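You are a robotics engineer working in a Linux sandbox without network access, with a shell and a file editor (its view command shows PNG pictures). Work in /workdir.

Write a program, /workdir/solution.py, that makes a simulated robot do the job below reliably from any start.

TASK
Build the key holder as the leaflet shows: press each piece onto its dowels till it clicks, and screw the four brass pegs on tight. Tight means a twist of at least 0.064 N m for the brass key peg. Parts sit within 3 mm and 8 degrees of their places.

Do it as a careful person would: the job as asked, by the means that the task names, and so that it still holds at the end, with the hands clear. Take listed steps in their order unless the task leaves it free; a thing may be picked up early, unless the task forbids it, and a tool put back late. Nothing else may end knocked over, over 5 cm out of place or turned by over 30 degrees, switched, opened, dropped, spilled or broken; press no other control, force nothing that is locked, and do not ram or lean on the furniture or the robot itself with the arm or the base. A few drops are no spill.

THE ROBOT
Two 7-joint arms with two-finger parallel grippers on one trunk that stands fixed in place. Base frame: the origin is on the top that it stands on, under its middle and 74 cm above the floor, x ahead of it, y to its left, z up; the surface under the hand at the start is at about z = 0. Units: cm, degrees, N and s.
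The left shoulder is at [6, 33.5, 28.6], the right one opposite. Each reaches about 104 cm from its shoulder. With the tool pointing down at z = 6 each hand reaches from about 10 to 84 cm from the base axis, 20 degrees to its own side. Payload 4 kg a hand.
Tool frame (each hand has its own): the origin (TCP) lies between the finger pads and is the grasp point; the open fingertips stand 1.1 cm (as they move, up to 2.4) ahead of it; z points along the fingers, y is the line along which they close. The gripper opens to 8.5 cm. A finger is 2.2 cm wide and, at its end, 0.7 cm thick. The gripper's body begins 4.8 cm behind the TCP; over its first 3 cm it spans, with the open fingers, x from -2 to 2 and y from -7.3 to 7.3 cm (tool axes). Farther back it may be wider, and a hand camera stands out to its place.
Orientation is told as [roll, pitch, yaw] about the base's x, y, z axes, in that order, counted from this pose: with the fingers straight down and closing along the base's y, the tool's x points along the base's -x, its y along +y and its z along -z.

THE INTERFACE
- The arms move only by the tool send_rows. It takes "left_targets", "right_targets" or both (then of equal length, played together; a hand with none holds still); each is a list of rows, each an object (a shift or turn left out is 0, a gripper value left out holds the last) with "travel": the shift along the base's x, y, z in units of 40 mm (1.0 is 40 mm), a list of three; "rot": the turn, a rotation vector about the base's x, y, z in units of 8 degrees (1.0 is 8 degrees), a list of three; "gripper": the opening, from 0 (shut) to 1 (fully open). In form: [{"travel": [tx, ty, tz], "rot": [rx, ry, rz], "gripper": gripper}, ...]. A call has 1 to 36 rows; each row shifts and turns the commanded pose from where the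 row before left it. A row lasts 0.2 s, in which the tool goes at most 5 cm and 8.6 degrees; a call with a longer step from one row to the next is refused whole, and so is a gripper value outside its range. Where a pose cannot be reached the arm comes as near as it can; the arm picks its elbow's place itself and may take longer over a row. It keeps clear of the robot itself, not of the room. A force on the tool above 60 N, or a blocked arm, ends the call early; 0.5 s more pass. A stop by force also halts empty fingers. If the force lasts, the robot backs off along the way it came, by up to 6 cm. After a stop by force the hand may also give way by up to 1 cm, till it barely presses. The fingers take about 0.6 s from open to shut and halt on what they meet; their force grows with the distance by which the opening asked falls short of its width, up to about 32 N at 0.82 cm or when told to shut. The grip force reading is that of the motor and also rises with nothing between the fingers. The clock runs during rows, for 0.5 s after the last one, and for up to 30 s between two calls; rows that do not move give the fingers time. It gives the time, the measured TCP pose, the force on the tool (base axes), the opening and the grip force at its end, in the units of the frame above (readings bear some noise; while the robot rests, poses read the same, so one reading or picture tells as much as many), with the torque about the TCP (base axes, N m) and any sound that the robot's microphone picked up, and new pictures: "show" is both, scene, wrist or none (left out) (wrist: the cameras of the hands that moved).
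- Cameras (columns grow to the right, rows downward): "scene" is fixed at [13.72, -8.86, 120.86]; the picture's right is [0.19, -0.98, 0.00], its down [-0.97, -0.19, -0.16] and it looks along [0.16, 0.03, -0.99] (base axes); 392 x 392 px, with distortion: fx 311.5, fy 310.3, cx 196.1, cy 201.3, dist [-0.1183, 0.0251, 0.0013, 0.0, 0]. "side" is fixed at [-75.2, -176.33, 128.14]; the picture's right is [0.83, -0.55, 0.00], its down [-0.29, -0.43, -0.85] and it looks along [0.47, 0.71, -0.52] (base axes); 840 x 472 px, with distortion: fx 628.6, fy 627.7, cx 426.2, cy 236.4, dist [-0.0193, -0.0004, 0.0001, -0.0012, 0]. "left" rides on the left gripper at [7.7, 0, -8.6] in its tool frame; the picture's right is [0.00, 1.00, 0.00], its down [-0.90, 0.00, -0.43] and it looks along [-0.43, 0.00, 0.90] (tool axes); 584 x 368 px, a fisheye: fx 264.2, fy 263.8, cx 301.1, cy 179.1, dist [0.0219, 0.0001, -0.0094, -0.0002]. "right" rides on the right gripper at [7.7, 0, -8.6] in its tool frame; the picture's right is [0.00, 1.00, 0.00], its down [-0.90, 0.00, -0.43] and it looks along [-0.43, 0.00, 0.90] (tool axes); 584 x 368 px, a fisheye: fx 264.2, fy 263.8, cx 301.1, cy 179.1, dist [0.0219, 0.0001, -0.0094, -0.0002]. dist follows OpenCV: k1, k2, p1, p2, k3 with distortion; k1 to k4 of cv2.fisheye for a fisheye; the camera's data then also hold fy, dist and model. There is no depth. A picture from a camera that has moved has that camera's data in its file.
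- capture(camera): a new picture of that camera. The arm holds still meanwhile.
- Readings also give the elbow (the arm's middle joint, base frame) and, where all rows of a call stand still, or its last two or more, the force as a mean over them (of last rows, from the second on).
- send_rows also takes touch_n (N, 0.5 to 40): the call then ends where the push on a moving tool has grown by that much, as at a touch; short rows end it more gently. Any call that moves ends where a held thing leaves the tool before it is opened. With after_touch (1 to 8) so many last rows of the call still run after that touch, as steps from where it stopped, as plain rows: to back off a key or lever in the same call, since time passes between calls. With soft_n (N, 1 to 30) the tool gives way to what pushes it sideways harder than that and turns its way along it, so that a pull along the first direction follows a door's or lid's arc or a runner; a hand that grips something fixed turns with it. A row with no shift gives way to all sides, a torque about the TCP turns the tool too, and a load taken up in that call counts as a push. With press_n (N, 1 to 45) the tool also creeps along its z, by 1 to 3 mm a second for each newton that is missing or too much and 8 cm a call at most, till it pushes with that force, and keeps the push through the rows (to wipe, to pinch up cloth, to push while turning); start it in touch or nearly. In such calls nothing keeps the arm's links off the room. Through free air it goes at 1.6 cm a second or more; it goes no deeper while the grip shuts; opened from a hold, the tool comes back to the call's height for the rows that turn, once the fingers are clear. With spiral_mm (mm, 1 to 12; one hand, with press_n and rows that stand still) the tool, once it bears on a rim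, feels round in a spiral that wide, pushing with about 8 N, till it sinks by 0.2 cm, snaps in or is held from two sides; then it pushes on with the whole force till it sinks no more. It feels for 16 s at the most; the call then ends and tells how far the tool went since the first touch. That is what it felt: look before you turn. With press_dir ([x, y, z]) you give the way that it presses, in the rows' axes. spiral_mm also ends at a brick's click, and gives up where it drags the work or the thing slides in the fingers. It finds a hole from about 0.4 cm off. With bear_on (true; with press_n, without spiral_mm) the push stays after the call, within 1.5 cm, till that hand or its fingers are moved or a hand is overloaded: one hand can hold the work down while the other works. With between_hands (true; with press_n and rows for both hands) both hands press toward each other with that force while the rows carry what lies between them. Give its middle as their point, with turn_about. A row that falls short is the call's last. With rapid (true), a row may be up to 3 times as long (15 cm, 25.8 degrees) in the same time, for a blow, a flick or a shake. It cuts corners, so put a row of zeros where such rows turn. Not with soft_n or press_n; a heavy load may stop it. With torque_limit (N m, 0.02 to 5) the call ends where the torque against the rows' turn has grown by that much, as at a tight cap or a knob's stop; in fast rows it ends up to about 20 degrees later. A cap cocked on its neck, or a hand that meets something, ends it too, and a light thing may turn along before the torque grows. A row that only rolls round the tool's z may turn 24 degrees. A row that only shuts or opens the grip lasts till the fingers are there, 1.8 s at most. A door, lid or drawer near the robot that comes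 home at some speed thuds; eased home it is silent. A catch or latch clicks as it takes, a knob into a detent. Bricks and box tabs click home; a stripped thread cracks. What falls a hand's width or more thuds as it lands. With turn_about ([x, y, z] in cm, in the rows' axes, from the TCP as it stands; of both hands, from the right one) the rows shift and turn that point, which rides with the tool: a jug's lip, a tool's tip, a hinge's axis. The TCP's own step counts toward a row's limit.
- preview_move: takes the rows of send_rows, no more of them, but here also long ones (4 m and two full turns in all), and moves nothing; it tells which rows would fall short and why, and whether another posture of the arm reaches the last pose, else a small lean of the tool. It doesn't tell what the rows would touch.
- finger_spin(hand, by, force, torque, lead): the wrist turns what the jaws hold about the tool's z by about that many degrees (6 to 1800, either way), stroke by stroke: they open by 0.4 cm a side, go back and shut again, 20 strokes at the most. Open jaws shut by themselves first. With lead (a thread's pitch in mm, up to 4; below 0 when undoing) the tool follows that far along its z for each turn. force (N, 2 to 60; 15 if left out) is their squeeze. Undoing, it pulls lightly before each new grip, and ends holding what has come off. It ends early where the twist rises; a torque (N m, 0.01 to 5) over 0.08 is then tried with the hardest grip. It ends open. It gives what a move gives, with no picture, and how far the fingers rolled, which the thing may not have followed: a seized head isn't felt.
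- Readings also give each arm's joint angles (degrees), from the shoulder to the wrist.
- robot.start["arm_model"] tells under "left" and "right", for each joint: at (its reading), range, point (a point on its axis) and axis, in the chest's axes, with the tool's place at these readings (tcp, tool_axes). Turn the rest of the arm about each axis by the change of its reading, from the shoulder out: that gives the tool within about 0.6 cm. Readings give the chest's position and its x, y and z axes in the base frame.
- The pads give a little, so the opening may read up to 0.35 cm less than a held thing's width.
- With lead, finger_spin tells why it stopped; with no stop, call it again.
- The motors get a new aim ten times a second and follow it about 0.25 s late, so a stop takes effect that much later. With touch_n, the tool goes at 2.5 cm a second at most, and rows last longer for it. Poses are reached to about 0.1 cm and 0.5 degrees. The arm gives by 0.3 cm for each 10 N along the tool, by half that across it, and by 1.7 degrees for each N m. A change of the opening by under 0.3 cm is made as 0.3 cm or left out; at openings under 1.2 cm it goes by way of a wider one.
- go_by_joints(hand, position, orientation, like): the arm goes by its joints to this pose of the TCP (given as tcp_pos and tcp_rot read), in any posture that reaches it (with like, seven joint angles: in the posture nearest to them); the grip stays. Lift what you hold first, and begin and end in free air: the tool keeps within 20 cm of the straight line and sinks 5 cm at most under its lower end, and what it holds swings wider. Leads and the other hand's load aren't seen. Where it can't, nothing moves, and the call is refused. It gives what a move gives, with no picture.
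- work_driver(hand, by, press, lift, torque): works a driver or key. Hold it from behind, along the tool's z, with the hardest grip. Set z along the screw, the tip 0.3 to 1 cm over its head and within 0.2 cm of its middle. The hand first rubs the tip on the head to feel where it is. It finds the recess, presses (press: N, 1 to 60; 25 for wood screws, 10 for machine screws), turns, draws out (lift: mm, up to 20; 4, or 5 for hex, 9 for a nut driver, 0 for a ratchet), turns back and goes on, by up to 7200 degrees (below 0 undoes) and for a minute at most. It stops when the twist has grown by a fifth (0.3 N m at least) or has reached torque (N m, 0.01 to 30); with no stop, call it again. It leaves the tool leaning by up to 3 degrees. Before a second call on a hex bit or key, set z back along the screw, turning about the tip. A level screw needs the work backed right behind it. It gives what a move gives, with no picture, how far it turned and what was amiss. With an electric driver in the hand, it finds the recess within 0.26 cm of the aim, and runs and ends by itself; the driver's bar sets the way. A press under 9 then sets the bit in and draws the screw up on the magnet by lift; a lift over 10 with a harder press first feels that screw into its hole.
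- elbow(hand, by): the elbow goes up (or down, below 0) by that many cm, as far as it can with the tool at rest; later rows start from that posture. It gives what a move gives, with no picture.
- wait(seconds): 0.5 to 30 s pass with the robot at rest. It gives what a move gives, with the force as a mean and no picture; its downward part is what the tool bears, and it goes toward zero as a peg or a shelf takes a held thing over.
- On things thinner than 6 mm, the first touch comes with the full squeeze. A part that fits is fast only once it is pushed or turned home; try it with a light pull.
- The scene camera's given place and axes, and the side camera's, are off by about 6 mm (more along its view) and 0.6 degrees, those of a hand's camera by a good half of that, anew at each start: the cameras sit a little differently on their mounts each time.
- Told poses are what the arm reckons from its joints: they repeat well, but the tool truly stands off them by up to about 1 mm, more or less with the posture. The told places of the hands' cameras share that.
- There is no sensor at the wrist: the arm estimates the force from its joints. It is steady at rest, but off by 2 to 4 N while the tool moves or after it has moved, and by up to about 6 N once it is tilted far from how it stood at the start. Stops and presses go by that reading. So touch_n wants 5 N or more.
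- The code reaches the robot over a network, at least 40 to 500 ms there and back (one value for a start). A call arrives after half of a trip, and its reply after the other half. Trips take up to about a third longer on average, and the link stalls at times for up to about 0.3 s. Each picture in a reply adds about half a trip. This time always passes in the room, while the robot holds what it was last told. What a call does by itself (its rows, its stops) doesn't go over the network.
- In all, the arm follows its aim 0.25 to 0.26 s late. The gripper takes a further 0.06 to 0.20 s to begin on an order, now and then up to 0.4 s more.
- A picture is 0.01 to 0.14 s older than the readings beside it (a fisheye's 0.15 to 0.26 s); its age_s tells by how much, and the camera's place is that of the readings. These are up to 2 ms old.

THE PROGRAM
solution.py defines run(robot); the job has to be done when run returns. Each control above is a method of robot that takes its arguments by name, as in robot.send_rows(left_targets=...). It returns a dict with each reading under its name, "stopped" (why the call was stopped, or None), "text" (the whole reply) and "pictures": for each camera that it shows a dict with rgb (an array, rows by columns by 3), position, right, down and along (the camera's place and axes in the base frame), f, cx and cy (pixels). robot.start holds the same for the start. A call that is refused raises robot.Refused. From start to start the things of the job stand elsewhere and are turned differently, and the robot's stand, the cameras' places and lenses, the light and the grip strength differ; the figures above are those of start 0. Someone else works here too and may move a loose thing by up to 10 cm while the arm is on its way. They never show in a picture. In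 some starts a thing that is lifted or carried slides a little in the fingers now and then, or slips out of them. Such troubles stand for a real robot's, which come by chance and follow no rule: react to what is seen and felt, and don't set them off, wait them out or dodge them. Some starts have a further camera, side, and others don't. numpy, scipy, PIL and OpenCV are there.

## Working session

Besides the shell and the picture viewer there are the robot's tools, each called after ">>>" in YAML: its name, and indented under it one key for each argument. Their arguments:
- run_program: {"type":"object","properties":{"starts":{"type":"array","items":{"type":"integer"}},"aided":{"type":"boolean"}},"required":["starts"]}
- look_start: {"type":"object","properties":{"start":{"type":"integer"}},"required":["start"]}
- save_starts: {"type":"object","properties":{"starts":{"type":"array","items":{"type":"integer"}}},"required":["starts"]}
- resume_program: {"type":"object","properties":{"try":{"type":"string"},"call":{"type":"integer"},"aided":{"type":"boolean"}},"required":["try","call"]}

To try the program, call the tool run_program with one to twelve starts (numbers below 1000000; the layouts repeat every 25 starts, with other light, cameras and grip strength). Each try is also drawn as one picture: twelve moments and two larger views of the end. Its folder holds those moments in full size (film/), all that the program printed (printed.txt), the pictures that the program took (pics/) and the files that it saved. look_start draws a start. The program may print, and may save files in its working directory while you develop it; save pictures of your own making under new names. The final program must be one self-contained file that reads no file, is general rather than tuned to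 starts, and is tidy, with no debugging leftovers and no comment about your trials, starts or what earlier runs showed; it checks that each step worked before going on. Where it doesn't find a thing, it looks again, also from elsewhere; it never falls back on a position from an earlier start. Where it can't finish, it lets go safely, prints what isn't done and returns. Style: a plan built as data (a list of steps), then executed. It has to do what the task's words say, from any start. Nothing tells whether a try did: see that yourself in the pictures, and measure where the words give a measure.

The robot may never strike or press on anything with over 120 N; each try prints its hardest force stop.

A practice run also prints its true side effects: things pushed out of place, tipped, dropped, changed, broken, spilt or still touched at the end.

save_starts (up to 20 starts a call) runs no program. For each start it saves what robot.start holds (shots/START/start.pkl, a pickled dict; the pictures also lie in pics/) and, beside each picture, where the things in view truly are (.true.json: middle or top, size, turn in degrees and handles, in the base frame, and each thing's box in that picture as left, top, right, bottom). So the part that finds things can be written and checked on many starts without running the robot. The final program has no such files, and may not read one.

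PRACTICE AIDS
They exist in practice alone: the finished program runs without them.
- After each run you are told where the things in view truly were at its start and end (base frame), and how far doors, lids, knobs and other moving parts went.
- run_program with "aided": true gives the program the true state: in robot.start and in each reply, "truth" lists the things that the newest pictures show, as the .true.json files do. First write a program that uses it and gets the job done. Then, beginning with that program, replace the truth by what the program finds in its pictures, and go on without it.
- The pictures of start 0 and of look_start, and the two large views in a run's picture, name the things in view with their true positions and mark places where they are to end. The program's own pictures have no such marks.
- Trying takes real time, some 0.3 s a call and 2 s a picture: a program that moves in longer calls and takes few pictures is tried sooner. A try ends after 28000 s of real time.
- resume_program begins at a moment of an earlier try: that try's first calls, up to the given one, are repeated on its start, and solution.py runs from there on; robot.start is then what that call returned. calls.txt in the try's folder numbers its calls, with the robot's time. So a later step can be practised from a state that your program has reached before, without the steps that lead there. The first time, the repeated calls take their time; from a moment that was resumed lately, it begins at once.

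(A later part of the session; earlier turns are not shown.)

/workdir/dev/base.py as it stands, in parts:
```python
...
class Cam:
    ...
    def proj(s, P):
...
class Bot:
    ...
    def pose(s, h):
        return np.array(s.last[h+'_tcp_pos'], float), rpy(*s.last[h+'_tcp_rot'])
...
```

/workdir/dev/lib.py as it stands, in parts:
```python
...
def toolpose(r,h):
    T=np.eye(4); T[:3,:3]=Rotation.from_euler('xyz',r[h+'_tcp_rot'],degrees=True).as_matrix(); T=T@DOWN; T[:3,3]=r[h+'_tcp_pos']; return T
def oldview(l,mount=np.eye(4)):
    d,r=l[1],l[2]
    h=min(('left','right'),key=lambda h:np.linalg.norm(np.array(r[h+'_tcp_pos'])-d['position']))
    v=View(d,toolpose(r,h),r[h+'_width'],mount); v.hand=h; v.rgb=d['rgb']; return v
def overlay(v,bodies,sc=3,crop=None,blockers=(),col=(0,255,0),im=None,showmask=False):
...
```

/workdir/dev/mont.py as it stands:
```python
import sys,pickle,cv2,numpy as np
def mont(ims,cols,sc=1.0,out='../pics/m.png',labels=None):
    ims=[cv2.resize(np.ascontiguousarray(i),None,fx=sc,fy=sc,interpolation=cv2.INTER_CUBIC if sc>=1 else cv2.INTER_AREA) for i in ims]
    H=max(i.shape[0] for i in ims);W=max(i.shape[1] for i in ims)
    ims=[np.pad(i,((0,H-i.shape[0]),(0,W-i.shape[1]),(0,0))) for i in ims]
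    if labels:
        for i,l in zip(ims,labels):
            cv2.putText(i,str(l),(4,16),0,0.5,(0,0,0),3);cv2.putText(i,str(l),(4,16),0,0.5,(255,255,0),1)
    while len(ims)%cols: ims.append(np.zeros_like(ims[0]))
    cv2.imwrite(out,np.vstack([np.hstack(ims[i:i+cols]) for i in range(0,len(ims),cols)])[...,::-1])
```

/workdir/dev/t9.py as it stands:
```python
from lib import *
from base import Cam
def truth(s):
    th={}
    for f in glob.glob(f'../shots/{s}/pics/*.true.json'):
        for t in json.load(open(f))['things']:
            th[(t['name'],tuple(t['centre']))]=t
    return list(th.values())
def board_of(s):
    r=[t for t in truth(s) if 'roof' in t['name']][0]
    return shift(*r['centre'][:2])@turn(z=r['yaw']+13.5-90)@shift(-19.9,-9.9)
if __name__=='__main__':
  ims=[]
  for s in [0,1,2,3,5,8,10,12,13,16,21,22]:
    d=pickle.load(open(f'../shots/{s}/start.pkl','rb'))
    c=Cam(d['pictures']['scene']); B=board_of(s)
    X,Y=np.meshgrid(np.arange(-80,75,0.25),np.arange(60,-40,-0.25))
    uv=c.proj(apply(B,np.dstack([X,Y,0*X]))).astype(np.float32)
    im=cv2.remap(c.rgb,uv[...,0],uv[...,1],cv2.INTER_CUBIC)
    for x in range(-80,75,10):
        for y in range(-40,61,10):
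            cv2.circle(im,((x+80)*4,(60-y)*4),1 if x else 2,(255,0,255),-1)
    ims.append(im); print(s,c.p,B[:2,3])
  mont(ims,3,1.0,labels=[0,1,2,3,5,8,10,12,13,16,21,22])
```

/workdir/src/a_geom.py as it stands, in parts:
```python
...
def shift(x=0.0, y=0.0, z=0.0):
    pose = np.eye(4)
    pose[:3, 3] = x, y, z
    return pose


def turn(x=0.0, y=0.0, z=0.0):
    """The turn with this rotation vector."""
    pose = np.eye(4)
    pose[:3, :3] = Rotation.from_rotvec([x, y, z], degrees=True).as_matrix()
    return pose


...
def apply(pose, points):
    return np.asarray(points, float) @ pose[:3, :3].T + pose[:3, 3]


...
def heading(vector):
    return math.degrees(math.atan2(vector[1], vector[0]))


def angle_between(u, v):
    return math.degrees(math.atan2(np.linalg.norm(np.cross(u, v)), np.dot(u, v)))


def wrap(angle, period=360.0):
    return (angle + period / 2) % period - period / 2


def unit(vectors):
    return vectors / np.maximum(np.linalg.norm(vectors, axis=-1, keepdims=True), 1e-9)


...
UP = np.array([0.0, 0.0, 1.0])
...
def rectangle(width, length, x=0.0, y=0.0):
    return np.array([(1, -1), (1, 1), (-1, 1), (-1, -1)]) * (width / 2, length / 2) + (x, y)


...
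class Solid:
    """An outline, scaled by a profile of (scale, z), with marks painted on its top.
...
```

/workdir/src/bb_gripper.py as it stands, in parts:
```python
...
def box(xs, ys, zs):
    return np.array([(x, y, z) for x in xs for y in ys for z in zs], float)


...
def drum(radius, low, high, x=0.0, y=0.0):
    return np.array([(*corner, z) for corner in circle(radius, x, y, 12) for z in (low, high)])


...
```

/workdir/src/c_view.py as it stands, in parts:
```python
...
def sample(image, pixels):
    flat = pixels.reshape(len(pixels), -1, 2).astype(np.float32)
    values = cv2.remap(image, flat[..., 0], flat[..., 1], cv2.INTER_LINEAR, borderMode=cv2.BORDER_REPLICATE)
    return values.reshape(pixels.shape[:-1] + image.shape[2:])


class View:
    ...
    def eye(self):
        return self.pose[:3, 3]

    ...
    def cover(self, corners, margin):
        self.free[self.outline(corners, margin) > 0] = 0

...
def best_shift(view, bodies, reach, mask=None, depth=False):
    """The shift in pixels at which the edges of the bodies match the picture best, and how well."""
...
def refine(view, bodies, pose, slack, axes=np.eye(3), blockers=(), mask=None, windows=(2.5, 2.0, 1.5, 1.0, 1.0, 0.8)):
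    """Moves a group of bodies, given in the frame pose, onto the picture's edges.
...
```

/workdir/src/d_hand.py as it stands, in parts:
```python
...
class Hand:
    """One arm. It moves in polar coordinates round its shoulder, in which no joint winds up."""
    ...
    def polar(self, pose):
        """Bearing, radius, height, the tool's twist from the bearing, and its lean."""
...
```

View /workdir/pics/m.png

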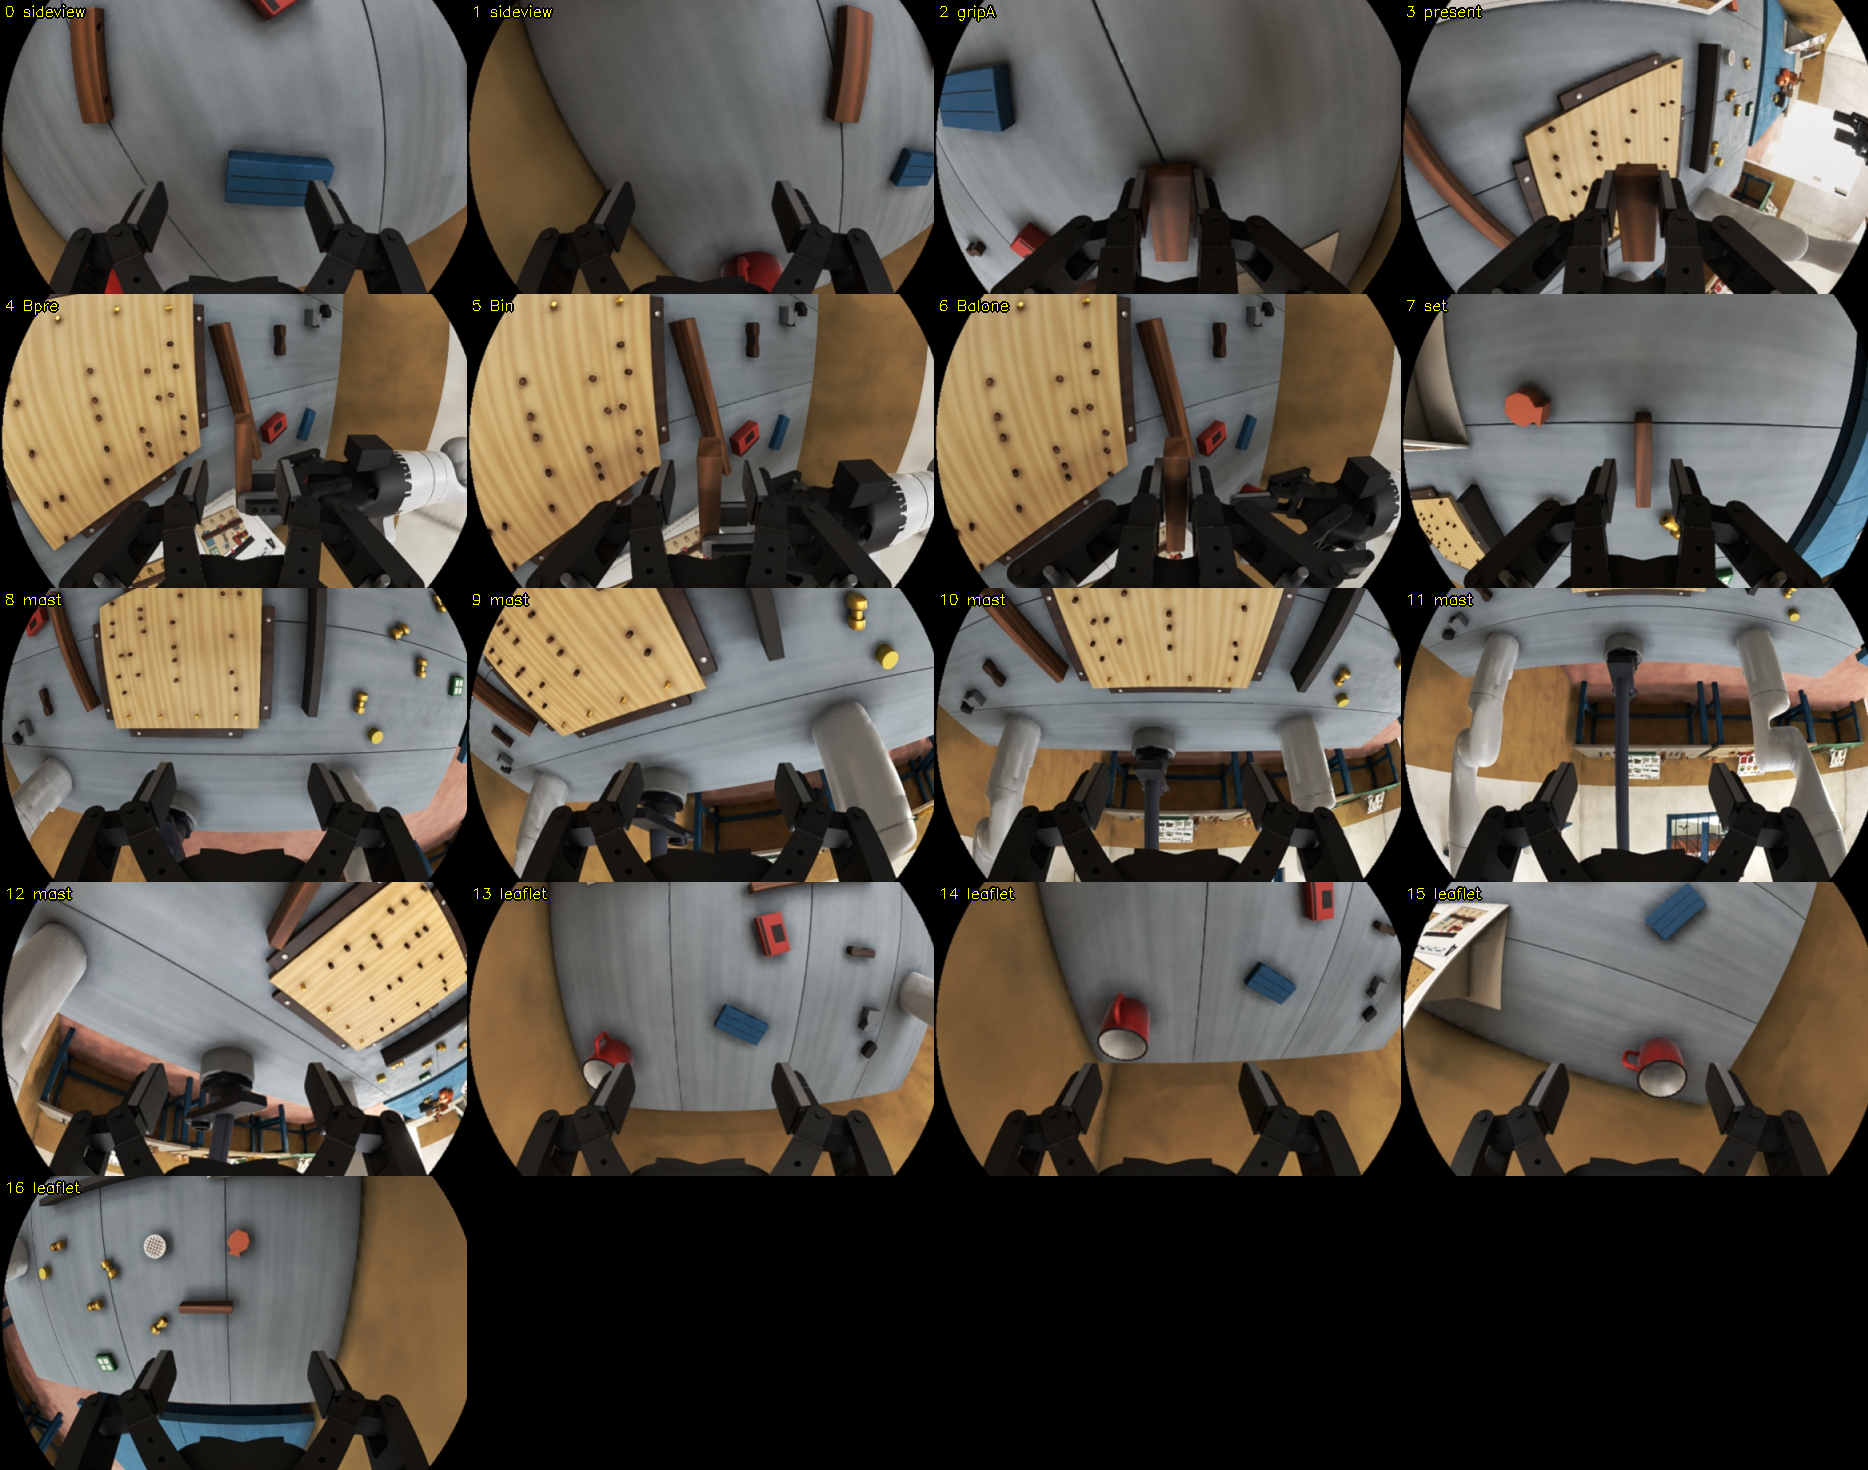

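```bash
cd /workdir/dev; cat > t15.py <<'EOF'
from lib import *
from base import Cam,tri
MR=shift(-0.028,0.089,-0.735)@turn(0.054,-0.277,-0.143); ML=shift(0.263,-0.197,0.007)@turn(0.084,0.268,0.311)
L=pickle.load(open('../runs/010_start0/log.pkl','rb'))
def V(l): 
    v=oldview(l); v=oldview(l,MR if v.hand=='right' else ML); v.image=255*(v.image/255)**0.55; return v
hulls=[drum(4.8,0,8),box((-6.5,5),(-2.6,2.6),(6,12)),drum(2.2,10,80,-2.5,0)]
ims=[]
for l in [L[9],L[10],L[11],L[12]]:
    v=V(l); v.free[:]=1
    for c in hulls: v.cover(c,0)
    ims.append(overlay(v,[],3,showmask=True,crop=((0,0,9),80)))
K=pickle.load(open('../runs/004_start0/log.pkl','rb'))
LEAF=Solid(rectangle(42,29.7,0,14.85),[(1,-0.3),(1,0)],spacing=1.5)
P=shift(53.5,-5.5,0)@turn(z=-86)@turn(x=64)
for l in K[:6]+[L[15],L[7]]:
    v=V(l)
    d,s=best_shift(v,[(LEAF,P)],12)
    f=refine(v,[(LEAF,np.eye(4))],P,(1,1,.1,3,.1,2),windows=(6,5,4,3,2,1.5,1))
    print(f.pose[:3,3],heading(f.pose[:3,0]),angle_between(f.pose[:3,2],UP),f.support,f.seen)
    ims.append(overlay(v,[(LEAF,f.pose)],480/584*1.0,col=(255,0,255)))
mont(ims,4)
EOF
python t15.py
```

```text
[53.707 -5.422  0.18 ] -85.49622844770738 64.03944691372773 0.7746225084651495 0.7398535564853558
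[53.698 -5.623 -0.005] -85.90502690178631 63.987368863777625 0.5082701172388736 0.6341004184100419
[53.781 -5.664 -0.01 ] -85.887367162198 63.992213331159924 0.6390344448137599 0.6660041841004185
[53.754 -5.659  0.042] -84.77662383763712 64.11296249249337 0.7108812231474325 0.5724895397489541
[53.874 -5.858 -0.054] -84.71328467219509 64.09515682352298 0.6769421097633039 0.5310669456066947
[53.786 -5.519  0.011] -88.79585851504295 63.898940596967854 0.771916640659583 0.5517782426778244
[53.517 -7.244  0.012] -85.7343198655619 63.73573188902009 0.8467699531202877 0.36677046263345203
[54.072 -5.485 -0.003] -86.93359432676321 63.94417212576987 0.618705962455305 0.29258064516129034
```

View /workdir/pics/m.png

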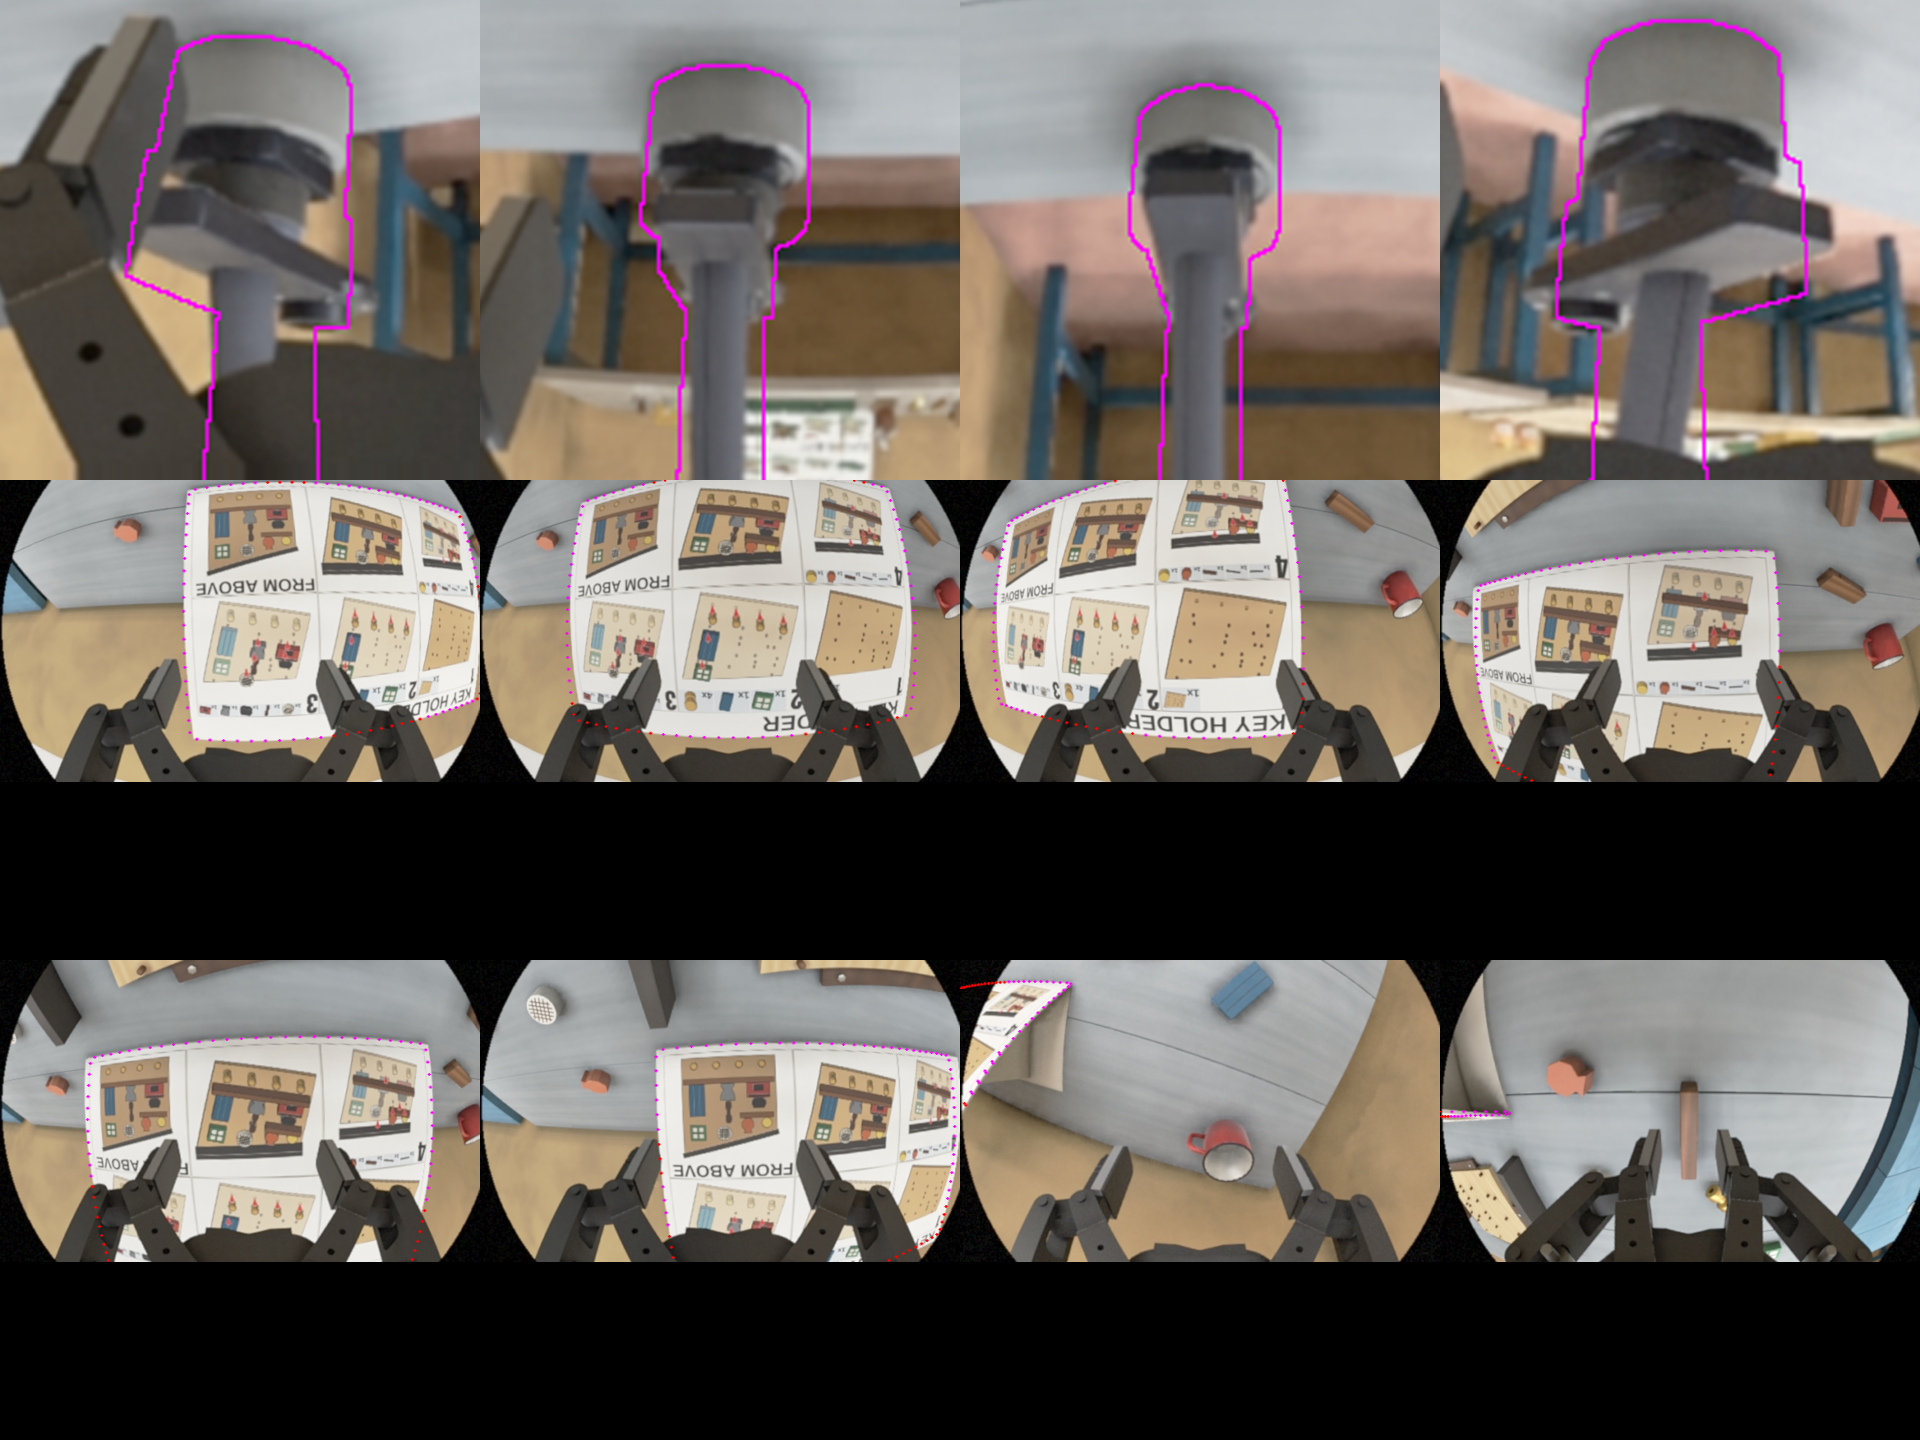

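```bash
cd /workdir/dev; cat > t16.py <<'EOF'
from lib import *
from t9 import truth,board_of
from base import Cam
for s in range(25):
    d=pickle.load(open(f'../shots/{s}/start.pkl','rb'))
    p=d['pictures']; c=Cam(p['scene']); B=board_of(s)
    def col(pts,z):
        pts=np.array(pts,float); return np.median(sample(c.rgb.astype(np.float32),c.proj(apply(B,np.c_[pts,np.full(len(pts),z)]))),axis=0)
    tb=col([(x,y) for x in range(-60,61,10) for y in (-20,-12,25)],0); bd=col([(x,y) for x in (-10,-3,4,10) for y in (-3,4,12)],1.2); wall=col([(x,y) for x in (-40,30,40,50) for y in (58,60)],0); fl=col([(x,-42) for x in (-40,-20,30,40,50)],0)
    print(s,[(k,p[k]['rgb'].shape[:2],p[k].get('model'),round(p[k]['f'])) for k in ('scene','left','right')],np.round(p['scene']['dist'],2)[:2],tb.round(),bd.round(),wall.round(),fl.round())
EOF
python t16.py
```

```text
0 [('scene', (392, 392), 'radial', 312), ('left', (368, 584), 'fisheye', 264), ('right', (368, 584), 'fisheye', 264)] [-0.12  0.03] [113. 128. 139.] [190. 174. 122.] [119.  98.  64.] [157. 116. 102.]
1 [('scene', (392, 392), 'radial', 304), ('left', (368, 584), 'fisheye', 264), ('right', (368, 584), 'fisheye', 264)] [-0.12  0.03] [116. 120. 117.] [200. 163. 106.] [129.  94.  60.] [173. 116.  97.]
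2 [('scene', (392, 392), 'radial', 324), ('left', (368, 584), 'fisheye', 264), ('right', (368, 584), 'fisheye', 264)] [-0.12  0.03] [133. 134. 136.] [213. 173. 114.] [211. 203. 200.] [176. 116.  97.]
3 [('scene', (392, 392), 'radial', 312), ('left', (368, 584), 'fisheye', 264), ('right', (368, 584), 'fisheye', 264)] [-0.12  0.03] [124. 133. 139.] [207. 178. 121.] [213. 216. 220.] [165. 114.  99.]
4 [('scene', (392, 392), 'radial', 295), ('left', (368, 584), 'fisheye', 264), ('right', (368, 584), 'fisheye', 264)] [-0.12  0.03] [115. 121. 122.] [197. 165. 105.] [153. 146. 137.] [178. 123. 101.]
5 [('scene', (392, 392), 'radial', 243), ('left', (368, 584), 'fisheye', 264), ('right', (368, 584), 'fisheye', 264)] [-0.12  0.03] [123. 125. 123.] [205. 166. 100.] [122.  94.  58.] [149.  98.  80.]
6 [('scene', (392, 392), 'radial', 303), ('left', (368, 584), 'fisheye', 264), ('right', (368, 584), 'fisheye', 264)] [-0.12  0.03] [128. 135. 138.] [203. 175. 115.] [168. 151. 130.] [172. 119. 100.]
7 [('scene', (392, 392), 'radial', 376), ('left', (368, 584), 'fisheye', 264), ('right', (368, 584), 'fisheye', 264)] [-0.12  0.03] [113. 113. 110.] [192. 158. 104.] [141. 105.  63.] [199. 191. 182.]
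8 [('scene', (392, 392), 'radial', 325), ('left', (368, 584), 'fisheye', 264), ('right', (368, 584), 'fisheye', 264)] [-0.12  0.03] [136. 138. 134.] [214. 184. 128.] [144. 104.  62.] [172. 117. 104.]
9 [('scene', (392, 392), 'radial', 348), ('left', (368, 584), 'fisheye', 264), ('right', (368, 584), 'fisheye', 264)] [-0.12  0.03] [122. 127. 129.] [202. 165. 104.] [200. 195. 189.] [160. 107.  87.]
10 [('scene', (392, 392), 'radial', 326), ('left', (368, 584), 'fisheye', 264), ('right', (368, 584), 'fisheye', 264)] [-0.12  0.03] [126. 136. 143.] [188. 166. 114.] [120. 100.  68.] [174. 131. 114.]
11 [('scene', (392, 392), 'radial', 347), ('left', (368, 584), 'fisheye', 264), ('right', (368, 584), 'fisheye', 264)] [-0.12  0.03] [122. 122. 124.] [205. 167. 106.] [165. 158. 153.] [172. 114.  96.]
12 [('scene', (392, 392), 'radial', 296), ('left', (368, 584), 'fisheye', 264), ('right', (368, 584), 'fisheye', 264)] [-0.12  0.03] [132. 139. 137.] [211. 179. 118.] [150. 115.  69.] [184. 131. 106.]
13 [('scene', (392, 392), 'radial', 408), ('left', (368, 584), 'fisheye', 264), ('right', (368, 584), 'fisheye', 264)] [-0.12  0.03] [113. 118. 118.] [189. 159. 111.] [114.  87.  57.] [149.  98.  84.]
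14 [('scene', (392, 392), 'radial', 317), ('left', (368, 584), 'fisheye', 264), ('right', (368, 584), 'fisheye', 264)] [-0.12  0.03] [125. 127. 125.] [204. 167. 108.] [132.  97.  59.] [152.  99.  84.]
15 [('scene', (392, 392), 'radial', 320), ('left', (368, 584), 'fisheye', 264), ('right', (368, 584), 'fisheye', 264)] [-0.12  0.03] [136. 143. 145.] [217. 185. 129.] [149. 112.  69.] [174. 119. 101.]
16 [('scene', (392, 392), 'radial', 308), ('left', (368, 584), 'fisheye', 264), ('right', (368, 584), 'fisheye', 264)] [-0.12  0.03] [133. 142. 148.] [212. 183. 156.] [177. 152. 118.] [182. 151. 142.]
17 [('scene', (392, 392), 'radial', 314), ('left', (368, 584), 'fisheye', 264), ('right', (368, 584), 'fisheye', 264)] [-0.12  0.03] [109. 116. 121.] [176. 147.  95.] [163. 159. 159.] [150. 104.  87.]
18 [('scene', (392, 392), 'radial', 455), ('left', (368, 584), 'fisheye', 264), ('right', (368, 584), 'fisheye', 264)] [-0.12  0.03] [118. 121. 119.] [200. 161.  98.] [127. 105.  83.] [172. 116.  93.]
19 [('scene', (392, 392), 'radial', 407), ('left', (368, 584), 'fisheye', 264), ('right', (368, 584), 'fisheye', 264)] [-0.12  0.03] [122. 126. 127.] [208. 169. 112.] [129.  97.  61.] [187. 126. 104.]
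20 [('scene', (392, 392), 'radial', 361), ('left', (368, 584), 'fisheye', 264), ('right', (368, 584), 'fisheye', 264)] [-0.12  0.03] [121. 127. 128.] [203. 171. 110.] [153. 148. 136.] [182. 126. 105.]
21 [('scene', (392, 392), 'radial', 350), ('left', (368, 584), 'fisheye', 264), ('right', (368, 584), 'fisheye', 264)] [-0.12  0.03] [117. 125. 127.] [201. 180. 166.] [117.  92.  60.] [186. 137. 119.]
22 [('scene', (392, 392), 'radial', 455), ('left', (368, 584), 'fisheye', 264), ('right', (368, 584), 'fisheye', 264)] [-0.12  0.03] [110. 120. 119.] [175. 148.  99.] [107.  83.  52.] [154. 107.  92.]
23 [('scene', (392, 392), 'radial', 319), ('left', (368, 584), 'fisheye', 264), ('right', (368, 584), 'fisheye', 264)] [-0.12  0.03] [110. 126. 139.] [196. 178. 123.] [163. 177. 186.] [63. 72. 84.]
24 [('scene', (392, 392), 'radial', 275), ('left', (368, 584), 'fisheye', 264), ('right', (368, 584), 'fisheye', 264)] [-0.12  0.03] [133. 139. 141.] [210. 182. 122.] [189. 187. 185.] [178. 128. 106.]
```

```bash
cd /workdir/dev; cat > t17.py <<'EOF'
from lib import *
class FL: reading=pickle.load(open('../shots/0/start.pkl','rb'))
H={h:Hand(FL,h) for h in ('left','right')}
rows=[];seen=set()
for run in sorted(glob.glob('../runs/*/')):
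    if os.path.exists(run+'calls.pkl'): R=[c[3] for c in pickle.load(open(run+'calls.pkl','rb')) if 'left_tcp_pos' in c[3] and c[1]=='send_rows']
    elif os.path.exists(run+'log.pkl'): R=[l[2] for l in pickle.load(open(run+'log.pkl','rb'))]
    else: continue
    for r in R:
        for h,hand in H.items():
            T=toolpose(r,h); key=(h,*np.round(T[:3].ravel()*np.tile([3,3,3,.3],3)))
            if key in seen: continue
            seen.add(key)
            W=apply(T,(0,0,-31)); E=np.array(r[h+'_elbow']); S=hand.shoulder
            a=unit(W-S); e=E-S; e=unit(e-a*(e@a)); u=unit(UP-a*a[2]); s=np.cross(u,a)*hand.side
            p=hand.polar(T); ex=180-r[h+'_joint angles'][6]; p[3]=ex+wrap(p[3]-ex)
            rows.append([math.degrees(math.atan2(e@s,e@u)),p[3],p[4]*hand.side,p[5],p[1],p[2],p[0]*hand.side,-(T[:3,2]@s)*57.3,np.linalg.norm(W-S)])
A=np.array(rows); y=A[:,0]
for name,X in [('a',np.c_[np.ones(len(A)),180-A[:,1]]),('b',np.c_[np.ones(len(A)),180-A[:,1],A[:,7]]),('c',np.c_[np.ones(len(A)),180-A[:,1],A[:,2:4],A[:,6]])]:
    w=np.linalg.lstsq(X,y,rcond=None)[0]; e=y-X@w; print(name,w,e.std(),np.abs(e).max(),len(e))
X=np.c_[np.ones(len(A)),180-A[:,1],A[:,7]]; w=np.linalg.lstsq(X,y,rcond=None)[0]; e=y-X@w
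for i in np.argsort(-abs(e))[:12]: print(A[i].round(),e[i].round())
EOF
python t17.py
```

```text
a [9.392 0.222] 16.679584998417333 61.01746266144998 225
b [6.125 0.227 0.654] 13.275034615339381 41.915146469119584 225
c [ 4.509  0.227 -0.49  -0.198 -0.058] 12.972574895422706 40.33696522619276 225
[ -6. 162. -47. -18.  29.   9.  14.  39.  30.] -42.0
[ 6.  5.  0. -0. 32. 25. -5. -0. 42.] -40.0
[10. -4. -0. -0. 29. 26.  4.  0. 41.] -38.0
[10. -4. -0. -0. 29. 26.  4.  0. 41.] -38.0
[  7. 128. -52. -21.  25.   5.  11.  39.  29.] -36.0
[ 20. -14.  -0.  -0.  30.  26.  14.   0.  41.] -31.0
[ 20. -14.  -0.  -0.  30.  26.  14.   0.  41.] -31.0
[ -2. 352.  -0.  -0.  25.   7. -52.   0.  27.] 30.0
[ -3. 353.   0.  -0.  25.   7. -52.  -0.  27.] 30.0
[  4. 212. -55. -34.  40.  30. -32.  51.  38.] -28.0
[103.  35. -65. -46.  51.  25. -35.  56.  42.] 27.0
[ 22.   4.  -0.   0.  35.   7. -64.   0.  37.] -24.0
```

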